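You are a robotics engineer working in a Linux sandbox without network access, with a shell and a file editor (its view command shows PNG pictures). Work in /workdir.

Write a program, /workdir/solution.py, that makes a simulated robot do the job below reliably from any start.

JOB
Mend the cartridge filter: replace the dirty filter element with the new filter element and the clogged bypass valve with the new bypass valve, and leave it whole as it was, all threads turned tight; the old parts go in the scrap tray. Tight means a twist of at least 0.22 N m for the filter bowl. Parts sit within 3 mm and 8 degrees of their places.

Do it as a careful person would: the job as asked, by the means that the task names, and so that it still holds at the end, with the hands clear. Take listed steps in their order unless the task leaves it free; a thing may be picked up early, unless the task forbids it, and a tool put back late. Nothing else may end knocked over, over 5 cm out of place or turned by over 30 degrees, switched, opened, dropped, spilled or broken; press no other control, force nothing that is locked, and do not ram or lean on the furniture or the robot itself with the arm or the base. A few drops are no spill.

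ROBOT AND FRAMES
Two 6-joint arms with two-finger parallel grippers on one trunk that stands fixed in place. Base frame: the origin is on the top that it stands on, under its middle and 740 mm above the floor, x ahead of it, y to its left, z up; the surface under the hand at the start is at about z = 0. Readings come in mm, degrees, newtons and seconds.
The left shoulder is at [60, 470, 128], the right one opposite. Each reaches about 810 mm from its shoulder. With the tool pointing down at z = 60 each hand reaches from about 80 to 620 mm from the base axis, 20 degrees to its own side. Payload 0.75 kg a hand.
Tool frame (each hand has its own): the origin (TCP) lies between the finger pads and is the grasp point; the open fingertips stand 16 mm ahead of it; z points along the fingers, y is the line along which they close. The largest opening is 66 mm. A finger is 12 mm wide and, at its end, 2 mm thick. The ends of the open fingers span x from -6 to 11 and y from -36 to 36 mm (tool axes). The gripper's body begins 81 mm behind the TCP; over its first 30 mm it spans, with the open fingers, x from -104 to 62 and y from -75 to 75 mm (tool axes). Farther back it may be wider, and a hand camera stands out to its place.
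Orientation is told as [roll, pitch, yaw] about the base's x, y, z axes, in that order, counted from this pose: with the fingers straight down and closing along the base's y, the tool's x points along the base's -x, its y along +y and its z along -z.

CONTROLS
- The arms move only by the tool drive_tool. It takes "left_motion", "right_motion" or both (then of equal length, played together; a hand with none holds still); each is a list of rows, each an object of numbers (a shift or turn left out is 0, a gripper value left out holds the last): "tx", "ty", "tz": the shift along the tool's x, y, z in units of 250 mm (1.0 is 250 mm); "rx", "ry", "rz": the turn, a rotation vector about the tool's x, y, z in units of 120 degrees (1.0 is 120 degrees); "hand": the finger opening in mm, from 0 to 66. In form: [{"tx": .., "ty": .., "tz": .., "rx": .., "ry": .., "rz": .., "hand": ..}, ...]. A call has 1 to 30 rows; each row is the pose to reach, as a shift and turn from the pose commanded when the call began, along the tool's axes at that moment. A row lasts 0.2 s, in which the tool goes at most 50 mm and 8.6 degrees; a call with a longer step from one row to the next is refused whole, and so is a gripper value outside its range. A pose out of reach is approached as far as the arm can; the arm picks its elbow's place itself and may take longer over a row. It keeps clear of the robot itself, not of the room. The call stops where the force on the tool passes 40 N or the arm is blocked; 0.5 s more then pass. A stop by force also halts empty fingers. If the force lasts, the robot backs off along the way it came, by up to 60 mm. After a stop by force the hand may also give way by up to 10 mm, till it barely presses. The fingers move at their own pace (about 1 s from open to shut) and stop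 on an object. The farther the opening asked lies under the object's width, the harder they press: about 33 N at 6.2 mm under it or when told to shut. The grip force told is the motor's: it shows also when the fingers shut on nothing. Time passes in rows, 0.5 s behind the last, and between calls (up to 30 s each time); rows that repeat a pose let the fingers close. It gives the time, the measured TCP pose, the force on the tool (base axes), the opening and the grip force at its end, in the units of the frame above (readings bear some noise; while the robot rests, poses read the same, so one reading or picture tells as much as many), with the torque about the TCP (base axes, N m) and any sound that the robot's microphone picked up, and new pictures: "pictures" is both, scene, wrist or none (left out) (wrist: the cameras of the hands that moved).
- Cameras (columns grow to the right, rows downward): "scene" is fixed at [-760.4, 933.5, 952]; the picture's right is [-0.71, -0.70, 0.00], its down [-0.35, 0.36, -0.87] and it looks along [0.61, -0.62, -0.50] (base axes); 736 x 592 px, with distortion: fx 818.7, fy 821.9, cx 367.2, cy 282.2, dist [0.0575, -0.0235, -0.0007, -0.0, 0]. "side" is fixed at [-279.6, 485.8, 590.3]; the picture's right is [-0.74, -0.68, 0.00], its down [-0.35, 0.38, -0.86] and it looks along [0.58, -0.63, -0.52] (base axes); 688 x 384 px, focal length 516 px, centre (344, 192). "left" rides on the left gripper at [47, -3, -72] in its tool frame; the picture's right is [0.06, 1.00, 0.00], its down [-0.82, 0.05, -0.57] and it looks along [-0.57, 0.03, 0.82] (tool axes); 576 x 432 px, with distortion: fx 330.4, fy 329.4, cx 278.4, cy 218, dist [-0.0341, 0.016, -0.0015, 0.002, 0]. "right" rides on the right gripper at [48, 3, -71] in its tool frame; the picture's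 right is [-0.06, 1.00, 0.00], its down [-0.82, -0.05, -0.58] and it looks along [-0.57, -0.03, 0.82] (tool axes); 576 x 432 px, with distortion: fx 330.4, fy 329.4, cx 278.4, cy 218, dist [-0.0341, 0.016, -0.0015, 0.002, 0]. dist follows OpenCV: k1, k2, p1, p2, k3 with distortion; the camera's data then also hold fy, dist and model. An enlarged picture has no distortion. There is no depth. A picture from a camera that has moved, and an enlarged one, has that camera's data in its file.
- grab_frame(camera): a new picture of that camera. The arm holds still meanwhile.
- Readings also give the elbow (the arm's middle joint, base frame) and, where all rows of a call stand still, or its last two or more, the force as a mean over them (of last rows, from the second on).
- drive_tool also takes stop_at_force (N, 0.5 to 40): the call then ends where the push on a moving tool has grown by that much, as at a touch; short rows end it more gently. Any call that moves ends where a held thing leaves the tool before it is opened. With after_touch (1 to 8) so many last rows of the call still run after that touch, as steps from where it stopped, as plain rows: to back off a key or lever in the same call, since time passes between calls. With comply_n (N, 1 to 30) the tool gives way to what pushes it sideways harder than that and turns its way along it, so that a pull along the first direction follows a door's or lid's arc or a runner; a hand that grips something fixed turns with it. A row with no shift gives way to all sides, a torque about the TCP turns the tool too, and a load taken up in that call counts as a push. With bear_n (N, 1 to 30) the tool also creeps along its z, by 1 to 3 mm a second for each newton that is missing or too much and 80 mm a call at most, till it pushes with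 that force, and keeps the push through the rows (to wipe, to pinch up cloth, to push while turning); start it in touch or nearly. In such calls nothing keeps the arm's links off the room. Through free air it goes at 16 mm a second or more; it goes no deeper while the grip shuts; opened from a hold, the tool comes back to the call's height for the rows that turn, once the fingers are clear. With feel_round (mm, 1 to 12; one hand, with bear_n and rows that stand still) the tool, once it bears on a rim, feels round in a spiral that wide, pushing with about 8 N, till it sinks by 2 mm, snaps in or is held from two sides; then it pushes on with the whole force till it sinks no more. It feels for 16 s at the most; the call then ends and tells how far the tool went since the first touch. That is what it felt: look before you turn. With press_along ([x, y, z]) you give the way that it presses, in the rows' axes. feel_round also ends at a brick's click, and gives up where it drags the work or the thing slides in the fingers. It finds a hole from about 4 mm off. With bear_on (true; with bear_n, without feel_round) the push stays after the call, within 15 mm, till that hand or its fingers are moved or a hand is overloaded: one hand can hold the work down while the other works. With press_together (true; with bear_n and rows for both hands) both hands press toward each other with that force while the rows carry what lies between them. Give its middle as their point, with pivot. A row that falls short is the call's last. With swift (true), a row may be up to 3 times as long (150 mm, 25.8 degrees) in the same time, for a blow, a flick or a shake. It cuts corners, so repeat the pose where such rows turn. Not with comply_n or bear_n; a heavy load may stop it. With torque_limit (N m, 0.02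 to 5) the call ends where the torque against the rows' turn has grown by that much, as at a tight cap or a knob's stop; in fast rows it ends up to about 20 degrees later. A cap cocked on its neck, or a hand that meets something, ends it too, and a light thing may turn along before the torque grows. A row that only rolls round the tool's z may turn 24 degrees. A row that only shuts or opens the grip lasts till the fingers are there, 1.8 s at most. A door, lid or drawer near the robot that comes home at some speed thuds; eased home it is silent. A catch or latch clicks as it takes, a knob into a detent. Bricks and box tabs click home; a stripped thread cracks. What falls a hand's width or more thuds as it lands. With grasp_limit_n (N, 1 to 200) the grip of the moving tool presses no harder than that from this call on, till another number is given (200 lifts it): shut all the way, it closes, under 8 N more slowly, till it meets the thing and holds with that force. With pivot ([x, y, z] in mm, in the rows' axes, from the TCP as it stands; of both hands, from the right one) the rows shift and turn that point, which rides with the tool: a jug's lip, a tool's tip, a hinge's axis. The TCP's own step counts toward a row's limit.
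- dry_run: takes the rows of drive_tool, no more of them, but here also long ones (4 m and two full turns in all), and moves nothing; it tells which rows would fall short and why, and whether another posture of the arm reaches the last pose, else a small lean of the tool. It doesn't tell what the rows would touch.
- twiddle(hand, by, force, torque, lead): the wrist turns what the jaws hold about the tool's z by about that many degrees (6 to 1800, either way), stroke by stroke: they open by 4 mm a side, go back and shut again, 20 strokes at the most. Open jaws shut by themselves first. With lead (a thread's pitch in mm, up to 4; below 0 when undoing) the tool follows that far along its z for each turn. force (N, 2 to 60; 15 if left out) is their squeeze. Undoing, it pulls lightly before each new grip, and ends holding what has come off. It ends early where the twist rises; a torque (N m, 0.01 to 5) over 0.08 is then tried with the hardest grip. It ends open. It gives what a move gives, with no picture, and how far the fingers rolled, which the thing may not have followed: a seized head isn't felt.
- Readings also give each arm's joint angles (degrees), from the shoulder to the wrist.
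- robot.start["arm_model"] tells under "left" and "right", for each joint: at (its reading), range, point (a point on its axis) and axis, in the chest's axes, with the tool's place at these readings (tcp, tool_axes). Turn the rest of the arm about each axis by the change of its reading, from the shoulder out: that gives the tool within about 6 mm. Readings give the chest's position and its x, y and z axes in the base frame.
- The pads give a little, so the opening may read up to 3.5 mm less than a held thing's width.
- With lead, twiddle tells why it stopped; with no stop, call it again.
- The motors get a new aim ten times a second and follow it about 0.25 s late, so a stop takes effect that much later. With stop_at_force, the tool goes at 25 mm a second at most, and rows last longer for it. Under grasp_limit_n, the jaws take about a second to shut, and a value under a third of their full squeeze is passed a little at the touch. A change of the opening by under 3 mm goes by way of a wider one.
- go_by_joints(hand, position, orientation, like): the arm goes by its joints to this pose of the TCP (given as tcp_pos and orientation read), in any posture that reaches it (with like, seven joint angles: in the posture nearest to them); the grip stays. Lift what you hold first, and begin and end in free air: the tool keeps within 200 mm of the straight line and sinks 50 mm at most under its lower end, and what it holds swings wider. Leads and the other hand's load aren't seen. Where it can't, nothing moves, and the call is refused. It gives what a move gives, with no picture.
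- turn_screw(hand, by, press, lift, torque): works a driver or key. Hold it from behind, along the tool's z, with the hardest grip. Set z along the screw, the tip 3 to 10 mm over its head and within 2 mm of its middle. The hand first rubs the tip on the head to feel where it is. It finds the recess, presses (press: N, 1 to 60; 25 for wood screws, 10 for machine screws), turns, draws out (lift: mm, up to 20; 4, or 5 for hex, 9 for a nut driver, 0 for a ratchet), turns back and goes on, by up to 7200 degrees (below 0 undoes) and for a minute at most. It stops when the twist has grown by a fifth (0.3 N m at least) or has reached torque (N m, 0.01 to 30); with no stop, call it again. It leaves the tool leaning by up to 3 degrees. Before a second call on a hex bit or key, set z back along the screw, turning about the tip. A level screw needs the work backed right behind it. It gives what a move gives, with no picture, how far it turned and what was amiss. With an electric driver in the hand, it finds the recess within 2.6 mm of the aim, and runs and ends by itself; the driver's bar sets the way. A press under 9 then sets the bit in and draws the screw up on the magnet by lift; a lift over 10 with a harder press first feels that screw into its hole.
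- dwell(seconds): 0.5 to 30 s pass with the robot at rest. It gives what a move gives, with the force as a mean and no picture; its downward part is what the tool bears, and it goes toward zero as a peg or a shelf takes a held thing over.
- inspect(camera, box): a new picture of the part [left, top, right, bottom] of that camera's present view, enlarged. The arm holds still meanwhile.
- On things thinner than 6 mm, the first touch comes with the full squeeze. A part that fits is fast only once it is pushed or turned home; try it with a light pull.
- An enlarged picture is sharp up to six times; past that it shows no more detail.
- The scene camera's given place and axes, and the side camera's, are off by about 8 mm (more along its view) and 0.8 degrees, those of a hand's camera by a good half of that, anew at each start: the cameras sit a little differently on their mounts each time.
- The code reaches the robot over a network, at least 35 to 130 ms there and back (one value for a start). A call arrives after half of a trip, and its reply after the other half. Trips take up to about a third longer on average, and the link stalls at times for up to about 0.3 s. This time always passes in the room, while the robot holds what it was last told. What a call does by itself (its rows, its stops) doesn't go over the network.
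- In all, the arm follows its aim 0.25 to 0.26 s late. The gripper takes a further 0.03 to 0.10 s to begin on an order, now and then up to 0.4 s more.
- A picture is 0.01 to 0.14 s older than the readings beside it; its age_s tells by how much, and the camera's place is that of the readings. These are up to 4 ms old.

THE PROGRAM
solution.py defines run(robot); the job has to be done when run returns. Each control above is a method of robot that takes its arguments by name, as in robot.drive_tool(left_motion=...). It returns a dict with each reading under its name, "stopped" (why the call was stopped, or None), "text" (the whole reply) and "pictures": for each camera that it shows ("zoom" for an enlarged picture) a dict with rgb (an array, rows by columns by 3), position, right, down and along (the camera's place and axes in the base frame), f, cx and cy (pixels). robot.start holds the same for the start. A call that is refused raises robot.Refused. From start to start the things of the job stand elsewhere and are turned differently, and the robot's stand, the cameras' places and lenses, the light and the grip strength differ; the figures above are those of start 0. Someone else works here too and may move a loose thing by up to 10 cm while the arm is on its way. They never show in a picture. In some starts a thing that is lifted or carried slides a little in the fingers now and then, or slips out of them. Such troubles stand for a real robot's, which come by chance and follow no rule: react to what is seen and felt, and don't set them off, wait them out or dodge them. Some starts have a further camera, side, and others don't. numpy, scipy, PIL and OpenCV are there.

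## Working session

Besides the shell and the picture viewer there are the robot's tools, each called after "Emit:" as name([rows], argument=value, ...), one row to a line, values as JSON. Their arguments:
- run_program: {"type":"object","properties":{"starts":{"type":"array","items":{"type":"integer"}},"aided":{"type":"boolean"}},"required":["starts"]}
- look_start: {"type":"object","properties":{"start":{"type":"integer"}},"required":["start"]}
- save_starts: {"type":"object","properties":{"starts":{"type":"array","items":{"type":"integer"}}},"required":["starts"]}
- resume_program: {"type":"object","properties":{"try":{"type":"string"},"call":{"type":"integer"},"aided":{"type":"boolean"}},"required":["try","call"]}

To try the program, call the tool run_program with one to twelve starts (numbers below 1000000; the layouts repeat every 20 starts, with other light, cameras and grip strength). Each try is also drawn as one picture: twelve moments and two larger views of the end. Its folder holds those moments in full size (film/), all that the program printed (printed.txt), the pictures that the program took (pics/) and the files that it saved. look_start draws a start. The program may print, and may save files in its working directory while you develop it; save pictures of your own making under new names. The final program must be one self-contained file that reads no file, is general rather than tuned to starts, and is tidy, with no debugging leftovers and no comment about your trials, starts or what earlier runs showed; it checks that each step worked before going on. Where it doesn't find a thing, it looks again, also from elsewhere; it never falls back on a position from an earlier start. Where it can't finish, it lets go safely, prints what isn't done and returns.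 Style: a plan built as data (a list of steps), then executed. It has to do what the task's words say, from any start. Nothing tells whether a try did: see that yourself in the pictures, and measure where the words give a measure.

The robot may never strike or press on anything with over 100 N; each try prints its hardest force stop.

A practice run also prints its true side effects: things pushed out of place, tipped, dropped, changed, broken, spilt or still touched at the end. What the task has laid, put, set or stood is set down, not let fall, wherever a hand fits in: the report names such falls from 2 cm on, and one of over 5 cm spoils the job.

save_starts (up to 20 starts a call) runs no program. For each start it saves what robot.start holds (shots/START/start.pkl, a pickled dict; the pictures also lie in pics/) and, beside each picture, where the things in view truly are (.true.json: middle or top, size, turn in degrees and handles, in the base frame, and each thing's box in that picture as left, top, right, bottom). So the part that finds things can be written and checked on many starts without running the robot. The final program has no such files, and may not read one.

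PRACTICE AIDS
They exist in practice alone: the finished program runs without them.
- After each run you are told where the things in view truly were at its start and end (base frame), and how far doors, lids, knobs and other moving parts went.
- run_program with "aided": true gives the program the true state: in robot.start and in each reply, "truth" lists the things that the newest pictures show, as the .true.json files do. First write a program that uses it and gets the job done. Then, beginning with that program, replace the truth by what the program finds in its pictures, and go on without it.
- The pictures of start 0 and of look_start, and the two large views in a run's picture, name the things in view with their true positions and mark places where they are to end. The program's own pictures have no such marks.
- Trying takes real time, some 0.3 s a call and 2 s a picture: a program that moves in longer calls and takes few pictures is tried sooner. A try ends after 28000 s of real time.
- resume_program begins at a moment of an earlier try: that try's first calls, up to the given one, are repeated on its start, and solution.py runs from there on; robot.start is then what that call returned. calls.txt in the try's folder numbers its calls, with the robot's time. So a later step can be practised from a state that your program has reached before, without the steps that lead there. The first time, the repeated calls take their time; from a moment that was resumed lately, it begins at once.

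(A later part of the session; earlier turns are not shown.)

```bash
cd /workdir && wc -l src/*.py && cat src/10_geometry.py src/20_shapes.py src/30_vision.py
```

```text
  190 src/10_geometry.py
  116 src/20_shapes.py
  198 src/30_vision.py
   92 src/35_things.py
  287 src/40_arm.py
   81 src/50_bench.py
  235 src/60_cell.py
  378 src/70_work.py
   44 src/80_job.py
 1621 total
import copy
import itertools
from dataclasses import dataclass
from functools import cached_property, lru_cache

import cv2
import numpy as np
from scipy.ndimage import gaussian_filter1d
from scipy.spatial.transform import Rotation

# ---------------------------------------------------------------------------
# Geometry. Lengths are in mm, angles in radians, poses are 4 x 4 matrices.
# ---------------------------------------------------------------------------

DEG = np.pi / 180
X, Y, Z = np.eye(3)


def unit(v):
    return v / np.maximum(np.linalg.norm(v, axis=-1, keepdims=True), 1e-12)


def length(v):
    return float(np.linalg.norm(v))


def pose(turn=np.eye(3), place=(0, 0, 0)):
    result = np.eye(4)
    result[:3, :3], result[:3, 3] = turn, place
    return result


def shift(place):
    return pose(place=place)


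def spin(vector):
    """The rotation matrix of a rotation vector."""
    return cv2.Rodrigues(np.asarray(vector, float))[0]


def spin_of(turn):
    return Rotation.from_matrix(turn).as_rotvec()


def nudge(six):
    return pose(spin(six[3:]), six[:3])


def inverse(frame):
    return pose(frame[:3, :3].T, -frame[:3, :3].T @ frame[:3, 3])


def offset(start, end):
    """Shift and rotation vector from one pose to another, in the axes of the first."""
    step = inverse(start) @ end
    return np.r_[step[:3, 3], spin_of(step[:3, :3])]


def carry(frame, points):
    return np.asarray(points) @ frame[:3, :3].T + frame[:3, 3]


def angle_between(a, b):
    return float(np.arctan2(length(np.cross(a, b)), np.dot(a, b)))


def swing(a, b):
    """The shortest rotation that takes direction a to direction b."""
    axis = np.cross(a, b)
    if length(axis) < 1e-9:
        axis = np.cross(a, X if abs(a[0]) < 0.9 else Y)
    return spin(unit(axis) * angle_between(a, b))


def tilt_of(frame):
    return angle_between(frame[:3, 2], Z)


def plumb(frame, about=np.zeros(3)):
    """The pose turned about one of its points until its z axis is vertical."""
    upright = swing(frame[:3, 2], Z * np.sign(frame[2, 2])) @ frame[:3, :3]
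    return pose(upright, carry(frame, about)) @ shift(-about)


def turned_about(place, vectors):
    """Poses that turn about a place by each of the rotation vectors."""
    frames = np.tile(np.eye(4), (len(vectors), 1, 1))
    frames[:, :3, :3] = Rotation.from_rotvec(vectors).as_matrix()
    return shift(place) @ frames @ shift(-place)


def lattice(*spans):
    """All combinations of values from -span to span, for (span, step) pairs."""
    axes = [np.arange(-round(span / step), round(span / step) + 1) * step for span, step in spans]
    return np.stack(np.meshgrid(*axes, indexing="ij"), -1).reshape(-1, len(spans))


def slopes(function, at, step=1e-5):
    """Value and Jacobian of a vector function."""
    value = function(at)
    return value, np.array([(function(at + step * e) - value) / step for e in np.eye(len(at))]).T


class Solid:
    """A convex body between two rings of corners.

    `lines` names the edges that show in pictures: o outline, s its sides only, t top rim, b bottom rim.
    A hollow one has those edges but hides and blocks nothing.
    """

    def __init__(self, low, high, lines="", hollow=False):
        low, high = np.array(low, float), np.array(high, float)
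        self.corners, self.lines, self.hollow = np.vstack([low, high]), lines, hollow
        self.middle = self.corners.mean(0)
        self.radius = np.linalg.norm(self.corners - self.middle, axis=1).max()
        low_next, high_next = np.roll(low, -1, 0), np.roll(high, -1, 0)
        self.normals = np.vstack([unit(np.cross(high_next - low, high - low_next)), -Z, Z])
        self.limits = (self.corners @ self.normals.T).max(0)
        self.segments = np.stack([np.vstack([low, high, low]), np.vstack([low_next, high_next, high])], 1)

    def showing(self, eye):
        facing = self.normals @ eye > self.limits
        side, bottom, top = facing[:-2], facing[-2], facing[-1]
        outline = "o" in self.lines
        return np.r_[(side | bottom) if "b" in self.lines else (side != bottom) & outline,
                     (side | top) if "t" in self.lines else (side != top) & outline,
                     (side != np.roll(side, 1)) & (outline or "s" in self.lines)]

    def hides(self, points, eye, margin):
        sight = unit(points - eye)
        near = np.linalg.norm(np.cross(sight, self.middle - eye), axis=1) < self.radius + 2 * abs(margin)
        room = self.limits + margin - points[near] @ self.normals.T
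        rate = (eye - points[near]) @ self.normals.T + 1e-12
        enter = np.where(rate < 0, room / rate, 0).max(1, initial=0)
        leave = np.where(rate > 0, room / rate, 1).min(1, initial=1)
        near[near] = enter < leave
        return near

    def roof(self, frame, places):
        """The height of its upper side over each place (x, y); 0 beside it."""
        normals = self.normals @ frame[:3, :3].T + 1e-9
        heights = (self.limits + normals @ frame[:3, 3] - places @ normals[:, :2].T) / normals[:, 2]
        top, bottom = heights[..., normals[:, 2] > 0].min(-1), heights[..., normals[:, 2] < 0].max(-1)
        return np.where(top > bottom, top, 0)


def drum(radius, z0, z1, lines="", at=(0, 0), top_radius=None, sides=36, hollow=False):
    turn = np.arange(sides) * 2 * np.pi / sides

    def ring(r, z):
        return np.c_[at[0] + r * np.cos(turn), at[1] + r * np.sin(turn), np.full(sides, z)]
    return Solid(ring(radius, z0), ring(top_radius or radius, z1), lines, hollow)


def slab(half_x, half_y, corner, z0, z1, lines="", at=(0, 0), draft=0.0, hollow=False):
    turn = np.concatenate([(k + np.linspace(0, 1, 4)) * np.pi / 2 for k in range(4)])
    centres = np.repeat([(1, 1), (-1, 1), (-1, -1), (1, -1)], 4, 0) * (half_x - corner, half_y - corner)

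    def ring(r, z):
        return np.c_[at + centres + r * np.c_[np.cos(turn), np.sin(turn)], np.full(16, z)]
    return Solid(ring(corner - draft, z0), ring(corner, z1), lines, hollow)


def hidden(points, eye, bodies, margin):
    """Which points the bodies, given as (solids, pose), hide from the eye."""
    result = np.zeros(len(points), bool)
    for solids, frame in bodies:
        back = inverse(frame)
        local, local_eye = carry(back, points), carry(back, eye)
        for solid in solids:
            if not solid.hollow:
                result |= solid.hides(local, local_eye, margin)
    return result


def edge_samples(solids, eye, spacing):
    """Points and directions on those edges of a shape that an eye in its frame sees."""
    ends = np.concatenate([s.segments[s.showing(eye)] for s in solids])
    run = ends[:, 1] - ends[:, 0]
    size = np.linalg.norm(run, axis=1)
    total = np.cumsum(size)
    marks = np.arange(spacing / 2, total[-1], spacing)
    which = np.searchsorted(total, marks)
    along = unit(run[which])
    points = ends[which, 1] - along * (total[which] - marks)[:, None]
    keep = ~hidden(points, eye, [(solids, np.eye(4))], -0.15)
    return points[keep], along[keep]


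# ---------------------------------------------------------------------------
# Shapes
# ---------------------------------------------------------------------------

OPEN = 66.0
PINCH = np.array([1.0, 0.0, 9.0])  # the point between the pads that takes hold, in the tool frame
POINTING_DOWN = np.diag([-1.0, 1.0, -1.0])
CORNERS = list(itertools.product((1, -1), (1, -1)))


def finger_wedges(gap, depth, lines=""):
    """Both fingers in the tool frame, from their tips back over the given depth."""
    def ring(back, side):
        x0, x1 = -1.66 - 0.316 * back, 8.33 + 0.218 * back
        y0, y1 = gap / 2 + 0.077 * back, gap / 2 + 1.64 + 0.375 * back
        return [(x, side * y, 15.74 - back) for x, y in ((x0, y0), (x1, y0), (x1, y1), (x0, y1))][::side]
    return [Solid(ring(depth, side), ring(0, side), lines) for side in (1, -1)]


@lru_cache(maxsize=None)
def finger_shape(gap):
    knuckles = [slab(24, 19, 4, -81, -34, at=(1, side * (gap / 2 + 21))) for side in (1, -1)]
    return finger_wedges(gap, 40, "o") + finger_wedges(gap, 75) + knuckles


@lru_cache(maxsize=None)
def hand_points(gap):
    """Points all over the hand, in the tool frame."""
    fingers = [wedge.corners[:4] for depth in range(1, 60, 4) for wedge in finger_wedges(gap, depth)]
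    knuckles = [lattice((24, 12), (19, 19), (23, 23)) + (1, side * (gap / 2 + 21), -57) for side in (1, -1)]
    camera = lattice((20, 20), (22, 22), (0, 1)) + (48, 0, -62)
    body = lattice((84, 14), (75, 15), (26, 26)) + (-21, 0, -107)
    wrist = lattice((50, 25), (50, 25), (50, 25)) + (0, 0, -190)
    return np.vstack([*fingers, *knuckles, camera, body, wrist])


def grip_pose(grip):
    """The hand's pose in the frame of what it holds."""
    lean, pinch, _ = grip
    return pose(spin(Y * lean * DEG) @ POINTING_DOWN, Z * pinch) @ shift(-PINCH)


def opening_for(grip):
    return min(OPEN, 1.55 * grip[2])


class Shape:
    """Solids about a z axis that rises from the foot, with the tilts at which they rest and the ways to hold them.

    A grip is (angle between the fingers and the axis in degrees, height of the pinch on the axis, width there).
    """

    def __init__(self, solids, rests=(0,), grips=(), reversible=False):
        self.solids, self.rests, self.reversible = solids, rests, reversible
        self.grips = sorted({(sign * lean, pinch, width) for lean, pinch, width in grips for sign in (1, -1)})
        self.round, self.lying = bool(grips), max(tilt % 180 for tilt in rests)
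        self.corners = np.vstack([solid.corners for solid in solids])
        self.middle = Z * self.corners[:, 2].max() / 2
        self.radius = np.linalg.norm(self.corners - self.middle, axis=1).max()

    def resting(self, place, tilt=0, heading=0):
        """Its pose with the middle over a place and the lowest point on it; angles in degrees."""
        frame = pose(spin(Z * heading * DEG) @ spin(Y * tilt * DEG)) @ shift(-self.middle)
        return shift(place - Z * carry(frame, self.corners)[:, 2].min()) @ frame

    def attitudes(self, step):
        """The tilts and headings at which it may rest."""
        span = 360 if self.round and not self.reversible else 180
        return [(tilt, heading) for tilt in self.rests
                for heading in ([0] if self.round and tilt % 180 == 0 else np.arange(0, span, step) - 90)]


BLOCK_TOP = 26.0
THREAD_PITCH, THREAD_TURNS = 2.5, 3
TIGHT = 0.33  # N m; the job asks for 0.22
HEXAGON = (0, 97.5, 36)
HEAD_BASE = [slab(62, 52, 6, 0, 6, "o"), slab(41.1, 41.1, 7, 6, BLOCK_TOP, "t"),
             *[drum(6.3, 6, 7, "t", at=(53.1 * a, 43.1 * b), sides=20) for a, b in CORNERS],
             *[drum(4.4, 7, 11, at=(53.1 * a, 43.1 * b), sides=8) for a, b in CORNERS],
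             *[slab(9, 7, 1, 9, 23, at=(50 * a, 20 * b)) for a, b in CORNERS]]


def bowl_solids(z):
    return [drum(38, z, z + 10, "ob"), drum(34.3, z + 10, z + 80, "s"),
            drum(34.3, z + 80, z + 87, "t", top_radius=31.2), drum(19.5, z + 87, z + 104, sides=12)]


HEAD = Shape([*HEAD_BASE, drum(33.4, BLOCK_TOP, 38), drum(9, 38, 72)])
FILTER = Shape(HEAD_BASE + bowl_solids(BLOCK_TOP))
RACK = Shape([slab(72.3, 38.2, 4, 0, 16, "o"), *[drum(8.6, 16, 30, at=(32.3 * a, 0), sides=12) for a in (1, -1)]])
TRAY = Shape([slab(94.6, 57.1, 10, 0, 29.5, "ot", draft=3, hollow=True), slab(91, 53.5, 7, 0, 4),
              *[slab(2.5, 51, 1, 0, 29.4, at=(92 * a, 0)) for a in (1, -1)],
              *[slab(89, 2.5, 1, 0, 29.4, at=(0, 54.5 * a)) for a in (1, -1)]])
BOWL = Shape(bowl_solids(0), (0, 93), [HEXAGON, (30, 98, 36), (45, 98.5, 36), (60, 100, 36)])
ELEMENT = Shape([drum(26.7, 0, 62, "stb"), drum(9.6, 0, 62, "tb", hollow=True)], (0, 90),
                [(lean, 31 + 12 * np.cos(lean * DEG), 54) for lean in (0, 15, 30, 45, 60, 75, 90)], reversible=True)
VALVE = Shape([drum(8.2, 0, 11, "sb", top_radius=9.2), drum(14.7, 11, 14, "o"),
               drum(11, 14, 29.8, "st", top_radius=10.4)], (0, 60, 82, 104, 180),
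              [*[(lean, 24.5, 22) for lean in (0, 15, 30, 45, 60, 75, 90)],
               *[(lean, 3.5, 18) for lean in (105, 120, 135, 150, 180)]])

FILTER_HEAD, FILTER_BOWL, SCRAP_TRAY, PARTS_RACK = "filter head", "filter bowl", "scrap tray", "parts rack"
OLD_ELEMENT, OLD_VALVE = "dirty filter element", "clogged bypass valve"
NEW_ELEMENT, NEW_VALVE = "new filter element", "new bypass valve"
THINGS = {
    FILTER_HEAD: (FILTER, ("red", "pale", "grey", "black")),
    FILTER_BOWL: (BOWL, ("grey", "black", "amber")),
    SCRAP_TRAY: (TRAY, ("orange",)),
    PARTS_RACK: (RACK, ("grey", "black")),
    OLD_ELEMENT: (ELEMENT, ("black", "grey", "brown")),
    OLD_VALVE: (VALVE, ("brown", "black")),
    NEW_ELEMENT: (ELEMENT, ("amber", "grey", "black")),
    NEW_VALVE: (VALVE, ("green",)),
}


# ---------------------------------------------------------------------------
# Pictures, and fitting a shape's edges to them
# ---------------------------------------------------------------------------

GREY = np.array([0.19, 0.13, 0])  # a neutral surface's tone, counted from the green bench's
COLOURS = {  # ranges of hue (degrees), of saturation, and of lightness against the bench
    "bench": ((190, 240), (0.13, 0.34), (-1.3, 0.3)),
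    "green": ((190, 240), (0.34, 9), (-9, 9)),
    "yellow": ((245, 285), (0.3, 9), (-0.1, 9)),
    "amber": ((275, 302), (0.4, 9), (-9, -0.1)),
    "brown": ((275, 325), (0.2, 9), (-9, -0.3)),
    "orange": ((302, 337), (0.3, 9), (-9, 9)),
    "red": ((339, 360), (0.25, 9), (-9, 9)),
    "grey": ((0, 360), (0, 0.13), (-9, -0.1)),
    "pale": ((0, 360), (0, 0.13), (-0.1, 9)),
    "black": ((0, 360), (0, 9), (-9, -1.6)),
}


class View:
    """A picture without distortion, its camera's pose, and what of the robot blocks it."""

    def __init__(self, picture):
        rgb = np.ascontiguousarray(picture["rgb"])
        self.f = picture["f"]
        self.centre = cx, cy = np.array([picture["cx"], picture["cy"]]) - 0.5
        if "dist" in picture:
            lens, ideal = (np.array([[self.f, 0, cx], [0, fy, cy], [0, 0, 1]]) for fy in (picture["fy"], self.f))
            rgb = cv2.undistort(rgb, lens, np.array(picture["dist"], float), None, ideal)
        self.rgb = rgb
        self.size = np.array(rgb.shape[1::-1])
        axes = np.c_[picture["right"], picture["down"], picture["along"]]
        self.pose = self.told = pose(Rotation.from_matrix(axes).as_matrix(), picture["position"])
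        self.blockers, self.bench_tone = [], None

    @property
    def eye(self):
        return self.pose[:3, 3]

    def project(self, points):
        local = carry(inverse(self.pose), points)
        return self.centre + self.f * local[..., :2] / np.maximum(local[..., 2:], 1)

    def holds(self, pixels, border=5):
        return np.all((pixels > border) & (pixels < self.size - 1 - border), axis=-1)

    def sees(self, points, others=(), margin=1.5):
        return self.holds(self.project(points)) & ~hidden(points, self.eye, [*self.blockers, *others], margin)

    def edges_of(self, solids, frame, others=(), gap_px=3.0):
        """Points on the shape's visible edges, in its own frame, and the edges' normals in the picture."""
        eye = carry(inverse(frame), self.eye)
        points, along = edge_samples(solids, eye, gap_px * max(length(eye), 60) / self.f)
        keep = self.sees(carry(frame, points), others)
        points, along = points[keep], along[keep]
        run = self.project(carry(frame, points + 0.1 * along)) - self.project(carry(frame, points))
        return points, unit(run)[:, ::-1] * (1, -1)

    def nearest_edges(self, pixels, normals, reach):
        """Where the picture has an edge along each normal, and how clear it is (0 to 1)."""
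        steps = np.arange(-reach - 3, reach + 3.01, 0.5)
        line = pixels[:, None] + steps[:, None] * normals[:, None]
        beside = (normals[:, ::-1] * (1, -1))[:, None]
        image = self.rgb.astype(np.float32)
        profile = sum(sample(image, line + k * beside) for k in (-1, 0, 1)) / 3
        slope = np.linalg.norm(gaussian_filter1d(profile, 1.2, axis=1, order=1), axis=2)
        strength = np.minimum(8 * slope / (gaussian_filter1d(profile.max(2), 4, axis=1) + 25), 1)
        strength *= (slope > np.roll(slope, 1, 1)) & (slope >= np.roll(slope, -1, 1)) & (abs(steps) <= reach)
        row = np.arange(len(pixels))
        best = np.clip((strength * np.exp(-(steps / reach) ** 2)).argmax(1), 1, len(steps) - 2)
        before, peak, after = (slope[row, best + k] for k in (-1, 0, 1))
        away = steps[best] + 0.25 * np.clip((after - before) / np.maximum(2 * peak - before - after, 1e-6), -1, 1)
        return pixels + away[:, None] * normals, np.clip((strength[row, best] - 0.15) / 0.85, 0, 1)

    @cached_property
    def edge_maps(self):
        """How much each pixel is an edge, for each of eight directions of the normal."""
        image = np.log(blur(self.rgb, 1.0) + 20)
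        dx, dy = cv2.Sobel(image, -1, 1, 0), cv2.Sobel(image, -1, 0, 1)
        maps = [np.linalg.norm(dx * float(np.cos(a)) + dy * float(np.sin(a)), axis=2) for a in np.arange(8) * np.pi / 8]
        maps = np.array([blur((maps[k] - maps[k - 4]) / (maps[k] + maps[k - 4] + 0.5), 2.0) for k in range(8)])
        maps[:, :4] = maps[:, -4:] = maps[:, :, :4] = maps[:, :, -4:] = 0
        return maps.astype(np.float16)

    @cached_property
    def tones(self):
        """Each pixel's logarithms of red over green, blue over green, and green."""
        red, green, blue = cv2.split(np.log(blur(self.rgb, 1.0) + 6))
        return np.dstack([red - green, blue - green, green])

    def commonest_tone(self):
        """The tone of the largest plain, greenish surface in view."""
        tones = self.tones[::3, ::3].reshape(-1, 3)
        tones = tones[(tones[:, 2] > 4) & (tones[:, 2] < 5.4) & (tones[:, 0] + tones[:, 1] < -0.17)]
        if len(tones) < 500:
            return None
        alike = np.linalg.norm(tones[:, :2] - tones[::len(tones) // 100, None, :2], axis=2) < 0.06
        return np.median(tones[alike[alike.sum(1).argmax()]], 0)

    def shows(self, *colours):
        """Which pixels have one of the named colours."""
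        red, blue, light = cv2.split(self.tones - np.float32(self.bench_tone + GREY))
        measures = np.dstack([*cv2.cartToPolar(red, blue, angleInDegrees=True)[::-1], light])
        ranges = [np.transpose(COLOURS[colour]).astype(float) for colour in colours]
        return np.any([cv2.inRange(measures, tuple(low), tuple(high)) for low, high in ranges], 0)

    def pixels_of(self, points):
        """Rows and columns of the pixels that show the points."""
        pixels = self.project(points).round().astype(int).clip(0, self.size - 1)
        return pixels[..., 1], pixels[..., 0]

    def cover(self, bodies, margin_px):
        """Which pixels the bodies cover, with a margin."""
        image = np.zeros(self.rgb.shape[:2], np.uint8)
        for solids, frame in bodies:
            for solid in solids:
                corners = self.project(carry(frame, solid.corners)).round().astype(np.int32)
                cv2.fillConvexPoly(image, cv2.convexHull(corners), 1)
        return cv2.dilate(image, disc(margin_px)) > 0

    def support(self, solids, frame, trials, others=(), mask=None):
        """How well the picture's edges, and a mask of the shape's colours, bear out poses near `frame`."""
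        points, normals = self.edges_of(solids, frame, others, gap_px=6)
        if len(points) < 6:
            return np.zeros(len(trials))
        points, normals = points[::len(points) // 80 + 1], normals[::len(points) // 80 + 1]

        def pixels(local):
            return self.pixels_of(local @ trials[:, :3, :3].transpose(0, 2, 1) + trials[:, None, :3, 3])
        direction = np.round(np.arctan2(normals[:, 1], normals[:, 0]) * 8 / np.pi).astype(int) % 8
        result = self.edge_maps[(direction, *pixels(points))].mean(-1, dtype=float)
        if mask is not None:
            result += 0.3 * mask[pixels(points + 3 * unit(points.mean(0) - points))].mean(-1)
        return result


def disc(radius):
    return cv2.getStructuringElement(cv2.MORPH_ELLIPSE, (2 * round(radius) + 1,) * 2)


def blur(image, sigma):
    return cv2.GaussianBlur(image.astype(np.float32), (0, 0), sigma)


def sample(image, pixels):
    pixels = pixels.astype(np.float32)
    return cv2.remap(image, pixels[..., 0], pixels[..., 1], cv2.INTER_LINEAR, borderMode=cv2.BORDER_REPLICATE)


def spread(mm, degrees):
    """The covariance of a pose with these standard deviations."""
    return np.diag(np.r_[np.broadcast_to(mm, 3), np.broadcast_to(degrees, 3) * DEG] ** 2)


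@dataclass
class Fit:
    """A fitted pose. The edges' misfit at pose @ nudge(x) is gain @ x + misfit."""
    pose: np.ndarray
    matched: float = 0.0
    count: int = 0
    gain: np.ndarray = None
    misfit: np.ndarray = None


def fit_edges(views, solids, expected, covariance, others=(), reaches=(6, 4, 3, 2, 2), start=None):
    """Refine a shape's pose until its edges lie on those of the pictures."""
    result = Fit(expected if start is None else start)
    stiffness = np.linalg.inv(covariance)
    for reach in reaches:
        frame, found = result.pose, []
        for view in views:
            points, normals = view.edges_of(solids, frame, others)
            if len(points):
                pixels, clarity = view.nearest_edges(view.project(carry(frame, points)), normals, reach)
                found.append((clarity, *slopes(
                    lambda x: ((view.project(carry(frame @ nudge(x), points)) - pixels) * normals).sum(1),
                    np.zeros(6))))
        if sum(len(f[0]) for f in found) < 12:
            return Fit(frame)
        clarity, misfit, gain = map(np.concatenate, zip(*found))
        step = np.zeros(6)
        for _ in range(5):
            weight = np.sqrt(clarity) / (1 + (4 * (misfit + gain @ step) / reach) ** 2) / max(1, reach / 3)
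            rows = gain * weight[:, None]
            step = -np.linalg.solve(rows.T @ rows + stiffness,
                                    rows.T @ (weight * misfit) + stiffness @ offset(expected, frame))
        misfit = misfit + gain @ step
        summary = np.linalg.qr(np.c_[rows, weight * misfit], mode="r")[:6]
        result = Fit(frame @ nudge(step), float(np.mean((abs(misfit) < 1) & (clarity > 0.05))), len(misfit),
                     summary[:, :6], summary[:, 6])
    return result


def best_trial(view, solids, frame, trials, others=()):
    """Of many poses near `frame`, the one whose edges the picture supports best."""
    return trials[view.support(solids, frame, trials, others).argmax()]
```

```bash
cd /workdir && cat src/35_things.py src/40_arm.py
```

```text
# ---------------------------------------------------------------------------
# Things, and finding them in pictures
# ---------------------------------------------------------------------------

@dataclass(eq=False)
class Thing:
    """Something on the bench. The first of its colours is the one that gives it away."""
    name: str
    shape: Shape
    colours: tuple
    pose: np.ndarray = None

    @property
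    def middle(self):
        return carry(self.pose, self.shape.middle)


def likely_places(thing, views, others, places):
    """The places (on a grid, each at the height of what lies there) that show a patch of the thing's colour."""
    shape = thing.shape
    probes = places + Z * min(shape.middle[2], 30)
    votes, voters = np.zeros(len(places)), np.ones(len(places))
    for view in views:
        size = 0.125 * shape.radius * view.f / view.eye[2]
        patches = cv2.resize(view.shows(thing.colours[0]).astype(np.float32), None, None, 0.25, 0.25, cv2.INTER_AREA)
        patches = cv2.resize(blur(patches, size) - 0.8 * blur(patches, 2 * size), tuple(view.size))
        seen = view.holds(view.project(probes))
        seen[seen] = view.sees(probes[seen], others, margin=4)
        votes += seen * patches[view.pixels_of(probes)]
        voters += seen
    votes /= voters
    least = max(0.005, 0.1 * votes.max())
    while votes.max() > least:
        place = places[votes.argmax()]
        votes[np.linalg.norm((places - place)[:, :2], axis=1) < 1.3 * shape.radius] = 0
        yield place


def trial_poses(thing, views, others, place):
    """The thing's best pose near a place for each attitude, the best of them first."""
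    shape = thing.shape
    span = min(shape.radius, 45)
    lifts = np.arange(0, place[2] + 8, 4) if shape.round else [0]
    moves = np.array([shift((x, y, z)) for x, y in lattice(*[(span, min(span / 8, 3.5))] * 2) for z in lifts])
    masks = [blur(view.shows(*thing.colours), 1.5) for view in views]
    results = []
    for attitude in shape.attitudes(15 if shape.round else 6):
        frame = shape.resting(place * (1, 1, 0), *attitude)
        support = sum(view.support(shape.solids, shift(Z * lifts[-1]) @ frame, moves @ frame, others, mask)
                      for view, mask in zip(views, masks))
        results.append((support.max(), moves[support.argmax()] @ frame))
    return [frame for _, frame in sorted(results, key=lambda result: -result[0])]


def likeness(thing, view, frame, others):
    """How much one picture looks like the thing in about this pose, from 0 to 1; None if it is out of sight."""
    solids = thing.shape.solids
    fit = fit_edges([view], solids, frame, spread(0.5, 0.3), others, (3, 2))
    if fit.count < 0.7 * thing.shape.radius * view.f / length(view.eye - frame[:3, 3]):
        return None
    inside = carry(fit.pose, np.vstack([s.middle + share * (s.corners - s.middle)
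                                        for s in solids if s.lines for share in (0.6, 0.85)]))
    inside = inside[view.sees(inside, others, margin=0)]
    coloured = view.shows(*thing.colours)[view.pixels_of(inside)].sum() / max(len(inside), 1)
    body = [(solids, fit.pose)]
    border = view.cover(body, 6) & ~view.cover([*body, *others, *view.blockers], 3)
    spilt = view.shows(thing.colours[0])[border].sum() / max(border.sum(), 1)
    return fit.matched * min(1.0, coloured / 0.7) * (1 - spilt)


def refine(thing, views, frame, others):
    """Fit a pose to the pictures. Gives its likeness and the pose."""
    shape = thing.shape
    doubt = spread(5, (6, 6, 0.01 if shape.round else 4))
    frame = fit_edges(views, shape.solids, frame, doubt, others).pose
    scores = [score for score in (likeness(thing, view, frame, others) for view in views) if score is not None]
    return sum(scores) / max(len(scores), min(len(views), 2)), frame


def search(thing, views, others, places, count=5):
    """Likenesses and poses of what looks like the thing in the pictures, the best first."""
    results = []
    for place in itertools.islice(likely_places(thing, views, others, places), count):
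        around = place + thing.shape.middle + 0.6 * thing.shape.radius * lattice((1, 1), (1, 1), (0, 1))
        shown = {view: view.sees(around, others).mean() for view in views}
        best = sorted((v for v in views if shown[v] > 0.3), key=lambda v: length(v.eye - place) / shown[v] ** 2)[:3]
        if best:
            trials = trial_poses(thing, best, others, place)[:4 if thing.shape.round else 2]
            results.append(max((refine(thing, best, frame, others) for frame in trials), key=lambda r: r[0]))
    return sorted(results, key=lambda result: -result[0])


# ---------------------------------------------------------------------------
# The arms. All poses outside Linkage are in the filter's frame: its origin is
# on the bench under the filter's axis.
# ---------------------------------------------------------------------------

SIDES = ("left", "right")


class Trouble(Exception):
    """A step did not work out."""


class Linkage:
    """An arm as its motors know it: waist, shoulder, elbow, forearm roll, wrist pitch, wrist roll."""

    LOW = np.array([-150, -70, 24, -100, 18, -165]) * DEG
    HIGH = np.array([150, 76, 150, 100, 119, 165]) * DEG
    SLACK = np.array([5, 2, 12, 10, 5, 5]) * DEG

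    def __init__(self, model, chest):
        points = np.array(model["point"]) + chest
        tool = pose(np.array(model["tool_axes"]).T, model["tcp"] + chest)
        self.shoulder = points[1]
        self.upper, self.fore = length(points[3] - points[1]), length(points[5] - points[3])
        self.hand = length(tool[:3, 3] - points[5])

    def chain(self, q):
        """Elbow, wrist and tool pose."""
        turn = spin(Z * q[0]) @ spin(Y * q[1])
        elbow = self.shoulder + turn[:, 2] * self.upper
        turn = turn @ spin(Y * q[2])
        wrist = elbow + turn[:, 2] * self.fore
        turn = turn @ spin(Z * q[3]) @ spin(Y * q[4]) @ spin(Z * q[5])
        return elbow, wrist, pose(turn, wrist + turn[:, 2] * self.hand)

    def tool(self, q):
        return self.chain(q)[2]

    def joints(self, tool):
        """Joint angles for a pose; out of reach, the elbow comes out straight."""
        wrist = tool[:3, 3] - tool[:3, 2] * self.hand - self.shoulder
        cosine = (wrist @ wrist - self.upper ** 2 - self.fore ** 2) / (2 * self.upper * self.fore)
        elbow = np.arccos(np.clip(cosine, -1, 1))
        waist = np.arctan2(wrist[1], wrist[0])
        shoulder = (np.arctan2(np.hypot(*wrist[:2]), wrist[2])
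                    - np.arctan2(self.fore * np.sin(elbow), self.upper + self.fore * np.cos(elbow)))
        rest = (spin(Z * waist) @ spin(Y * (shoulder + elbow))).T @ tool[:3, :3]
        return np.array([waist, shoulder, elbow, np.arctan2(rest[1, 2], rest[0, 2]),
                         np.arccos(np.clip(rest[2, 2], -1, 1)), np.arctan2(rest[2, 1], -rest[2, 0])])

    def allows(self, q, passing=False):
        """Whether the joints are in range, and the hand's camera box stays off the forearm."""
        high = self.HIGH - np.eye(6)[4] * 18 * DEG * max(0, -np.cos(q[5]))
        return bool(np.all((q > self.LOW - passing * self.SLACK) & (q < high + passing * self.SLACK)))


def told_tool(reading, side):
    turn = Rotation.from_euler("xyz", reading[f"{side}_orientation"], degrees=True).as_matrix()
    return pose(turn @ POINTING_DOWN, reading[f"{side}_tcp_pos"])


class Calibration:
    """Where one arm's hand and camera truly are, learnt from pictures of the fingers and the filter.

    The unknowns: six joint offsets, the shoulder's pose, and the camera's seat on the hand.
    """

    DOUBT = np.r_[np.array([0.1, 1, 1, 5, 2.5, 5]) * DEG, 25, 25, 4, np.array([0.5, 0.5, 4]) * DEG,
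                  5, 5, 5, np.full(3, 0.4 * DEG)]
    SCATTER = spread(0.3, 0.08)

    def __init__(self, linkage, told_mount):
        self.linkage, self.told_mount = linkage, told_mount
        self.stand = np.eye(4)
        self.values = np.zeros(len(self.DOUBT))
        self.covariance = np.diag(self.DOUBT ** 2)
        self.sightings, self.knows_fingers = [], False

    def base(self, values):
        shoulder = self.linkage.shoulder
        return self.stand @ shift(shoulder) @ nudge(values[6:12]) @ shift(-shoulder)

    def mount(self, values):
        return self.told_mount @ nudge(values[12:])

    def camera(self, q, values):
        return self.base(values) @ self.linkage.tool(q + values[:6]) @ self.mount(values)

    def tool(self, q):
        return self.base(self.values) @ self.linkage.tool(q + self.values[:6])

    def joints(self, tool):
        return self.linkage.joints(inverse(self.base(self.values)) @ tool) - self.values[:6]

    def doubt(self, q):
        """The covariance of the filter's pose as the camera would see it at these joints."""
        camera = self.camera(q, self.values)
        _, gain = slopes(lambda v: offset(np.eye(4), camera @ inverse(self.camera(q, v))), self.values)
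        return gain @ self.covariance @ gain.T + self.SCATTER

    def learn(self, camera, view, fit):
        """Add a sighting. camera(values) is the camera's pose in the frame of the thing seen."""
        damping = np.linalg.inv(np.linalg.cholesky(np.eye(6) + fit.gain @ self.SCATTER @ fit.gain.T))
        seen = inverse(view.pose) @ fit.pose
        self.sightings.append(lambda v: damping @ (fit.gain @ offset(seen, inverse(camera(v))) + fit.misfit))
        for _ in range(3):
            normal, pull = np.diag(self.DOUBT ** -2), self.values / self.DOUBT ** 2
            for sighting in self.sightings:
                misfit, gain = slopes(sighting, self.values)
                weight = 1 if sighting is self.sightings[-1] else 1 / (1 + misfit @ misfit / 25)
                normal, pull = normal + weight * gain.T @ gain, pull + weight * gain.T @ misfit
            self.covariance = np.linalg.inv(normal)
            self.values = self.values - self.covariance @ pull


class Link:
    """The robot, and its newest readings."""

    def __init__(self, robot):
        self.robot, self.reading = robot, dict(robot.start)

    def call(self, control, **arguments):
        try:
            reply = getattr(self.robot, control)(**arguments)
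        except self.robot.Refused as refusal:
            raise Trouble(f"{control} was refused: {refusal}") from refusal
        self.reading.update(reply)
        return reply


class Arm:
    """Moves one hand along straight lines to true poses, making up for the joints' friction."""

    DEAD_BAND = np.array([0.15, 0.58, 0.27, 0.12, 0.2, 0.1]) * DEG

    def __init__(self, link, side):
        start = link.robot.start
        self.link, self.side = link, side
        self.linkage = Linkage(start["arm_model"][side], np.array(start["chest position"]))
        self.view = View(start["pictures"][side])
        self.model = Calibration(self.linkage, inverse(told_tool(start, side)) @ self.view.told)
        self.aim, self.aim_doubt = self.q - self.sag(self.q), 25.0
        self.bench_tones = []

    @staticmethod
    def sag(q):
        forearm = np.sin(q[1] + q[2])
        return np.array([0, np.sin(q[1]) + 0.6 * forearm, 0.45 * forearm, 0, 0, 0]) * DEG

    def read(self, name):
        return np.array(self.link.reading[f"{self.side}_{name}"])

    @property
    def q(self):
        return self.linkage.joints(told_tool(self.link.reading, self.side))

    @property
    def tool(self):
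        return self.model.tool(self.q)

    @property
    def gap(self):
        return float(self.read("finger_gap"))

    def reaches(self, tool):
        return self.linkage.allows(self.model.joints(tool))

    def raised(self, tool, rise, pivot=np.zeros(3), most=30):
        """The pose moved up, and leant toward the shoulder about a point of the tool as far as the reach demands."""
        tool = shift(Z * rise) @ tool
        pivot = carry(tool, pivot)
        axis = unit(np.cross(Z, carry(self.model.stand, self.linkage.shoulder) - pivot))
        leant = turned_about(pivot, np.arange(0, most + 1, 2)[:, None] * DEG * axis) @ tool
        return next(filter(self.reaches, leant), None)

    @property
    def rest(self):
        """A high pose in front of the shoulder, out of the other arm's way."""
        return self.model.stand @ pose(POINTING_DOWN, self.linkage.shoulder * (1, 0.95, 0) + (200, 0, 295))

    def line(self, start, end, stride):
        """Joint angles along a straight line; the wrist rolls the way that its range allows."""
        first, last = self.model.joints(start), self.model.joints(end)
        lean = spin_of(swing(start[:3, 2], end[:3, 2]))
        count = max(1, int(np.ceil(length(end[:3, 3] - start[:3, 3]) / stride)))
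        while True:
            path = [first]
            for share in np.arange(1, count + 1) / count:
                place = start[:3, 3] + share * (end[:3, 3] - start[:3, 3])
                q = self.model.joints(pose(spin(lean * share) @ start[:3, :3], place))
                path.append(np.r_[q[:5], first[5] + share * (last[5] - first[5])])
            tools = [self.linkage.tool(q) for q in path]
            widest = max(length(offset(a, b)[3:]) for a, b in zip(tools, tools[1:]))
            if widest < 6.5 * DEG or count > 200:
                return path[1:]
            count = int(count * widest / (6.5 * DEG)) + 1

    def drive(self, aims, hand=None, **options):
        """Send joint aims as rows, and keep track of the commanded pose."""
        start = self.linkage.tool(self.aim)
        steps = [offset(start, self.linkage.tool(aim)) / np.repeat([250, 120 * DEG], 3) for aim in aims]
        rows = [dict(zip(("tx", "ty", "tz", "rx", "ry", "rz"), step.round(7).tolist())) for step in steps]
        if hand is not None:
            rows[0]["hand"] = float(hand)
        reply = self.link.call("drive_tool", **{f"{self.side}_motion": rows}, **options)
        self.aim = aims[-1]
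        if reply["stopped"] or "bear_n" in options:
            self.aim, self.aim_doubt = self.q, 25.0
        return reply["stopped"]

    def follow(self, path, touching=False, **options):
        """Drive through joint angles. Each joint's aim leads it by its dead band, in the way that it turns."""
        previous = self.q
        lead, aims = self.aim + self.sag(previous) - previous, []
        self.aim_doubt += 0.15 + (length((path[-1] - previous)[:5]) / (6 * DEG)) ** 2
        for q in path:
            lead = np.clip(np.clip(lead, -self.DEAD_BAND, self.DEAD_BAND) + 10 * (q - previous),
                           -self.DEAD_BAND, self.DEAD_BAND)
            aims.append(q + lead - self.sag(q))
            previous = q
        for first in range(0, len(aims), 30):
            stopped = self.drive(aims[first:first + 30], **options)
            if stopped:
                return stopped
        if not touching:
            self.aim_doubt /= self.aim_doubt + 1
            self.aim = self.aim + self.aim_doubt * np.clip(self.q - previous, -1.5 * DEG, 1.5 * DEG)
        return None

    def move(self, *tools, stride=30.0, **options):
        """Go through the poses in straight lines, and ease into the last."""
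        corners = [self.tool, *tools]
        path = [self.q] + [q for start, end in zip(corners, tools) for q in self.line(start, end, stride)]
        ending = [path[-1] + share * (path[-2] - path[-1]) for share in (0.4, 0.1, 0, 0)]
        return self.follow(path[1:-1] + ending, **options)

    def settle(self, tool, across=0.7, height=1.2, tries=6):
        """Correct the hand's pose in free air until it is read within the tolerances."""
        push = self.read("wrist_force")[2]
        for _ in range(tries):
            miss = tool[:3, 3] - self.tool[:3, 3]
            if (length(miss[:2]) < across and abs(miss[2]) < height) or self.read("wrist_force")[2] > push + 14:
                break
            self.move(tool)

    def go(self, *tools, **options):
        """Move, and check that the hand got there."""
        stopped = self.move(*tools, **options)
        miss = offset(self.tool, tools[-1])
        if stopped or length(miss[:3]) > 14 or length(miss[3:]) > 5 * DEG:
            raise Trouble(stopped or f"the {self.side} hand fell short")

    def grip(self, opening, **options):
        """Set the fingers, with the arm slack where it stands."""
        self.drive([self.q - self.sag(self.q)], **options)
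        self.drive([self.aim], opening, **options)

    def roll(self, angle, step=20 * DEG, **options):
        turns = np.linspace(0, angle, int(abs(angle) / step) + 2)[1:]
        return self.drive([self.aim + np.r_[np.zeros(5), turn] for turn in turns], **options)

    def place_view(self, view, q, gap=None):
        view.pose = self.model.camera(q, self.model.values)
        view.blockers = [(finger_shape(gap or self.gap), self.model.tool(q))]

    def picture(self):
        """A view from the hand's camera, and the joint angles at which it was taken."""
        view = View(self.link.call("grab_frame", camera=self.side)["pictures"][self.side])
        q = self.linkage.joints(view.told @ inverse(self.model.told_mount))
        self.place_view(view, q)
        self.bench_tones += [tone for tone in [view.commonest_tone()] if tone is not None]
        view.bench_tone = np.median(self.bench_tones or view.tones.reshape(-1, 3), 0)
        self.view = view
        return view, q

    def find_fingers(self):
        """Learn the camera's seat on the hand from the fingers' outlines."""
        view = copy.copy(self.picture()[0])
        view.pose, view.blockers = self.model.told_mount, []
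        fingers = finger_shape(self.gap)
        start = best_trial(view, fingers, np.eye(4), np.array([shift(s) for s in lattice((14, 1), (14, 1), (16, 2))]))
        fit = fit_edges([view], fingers, start, spread(3, 0.5))
        if fit.matched > 0.7:
            self.model.learn(self.model.mount, view, fit)
            self.model.knows_fingers = True
```

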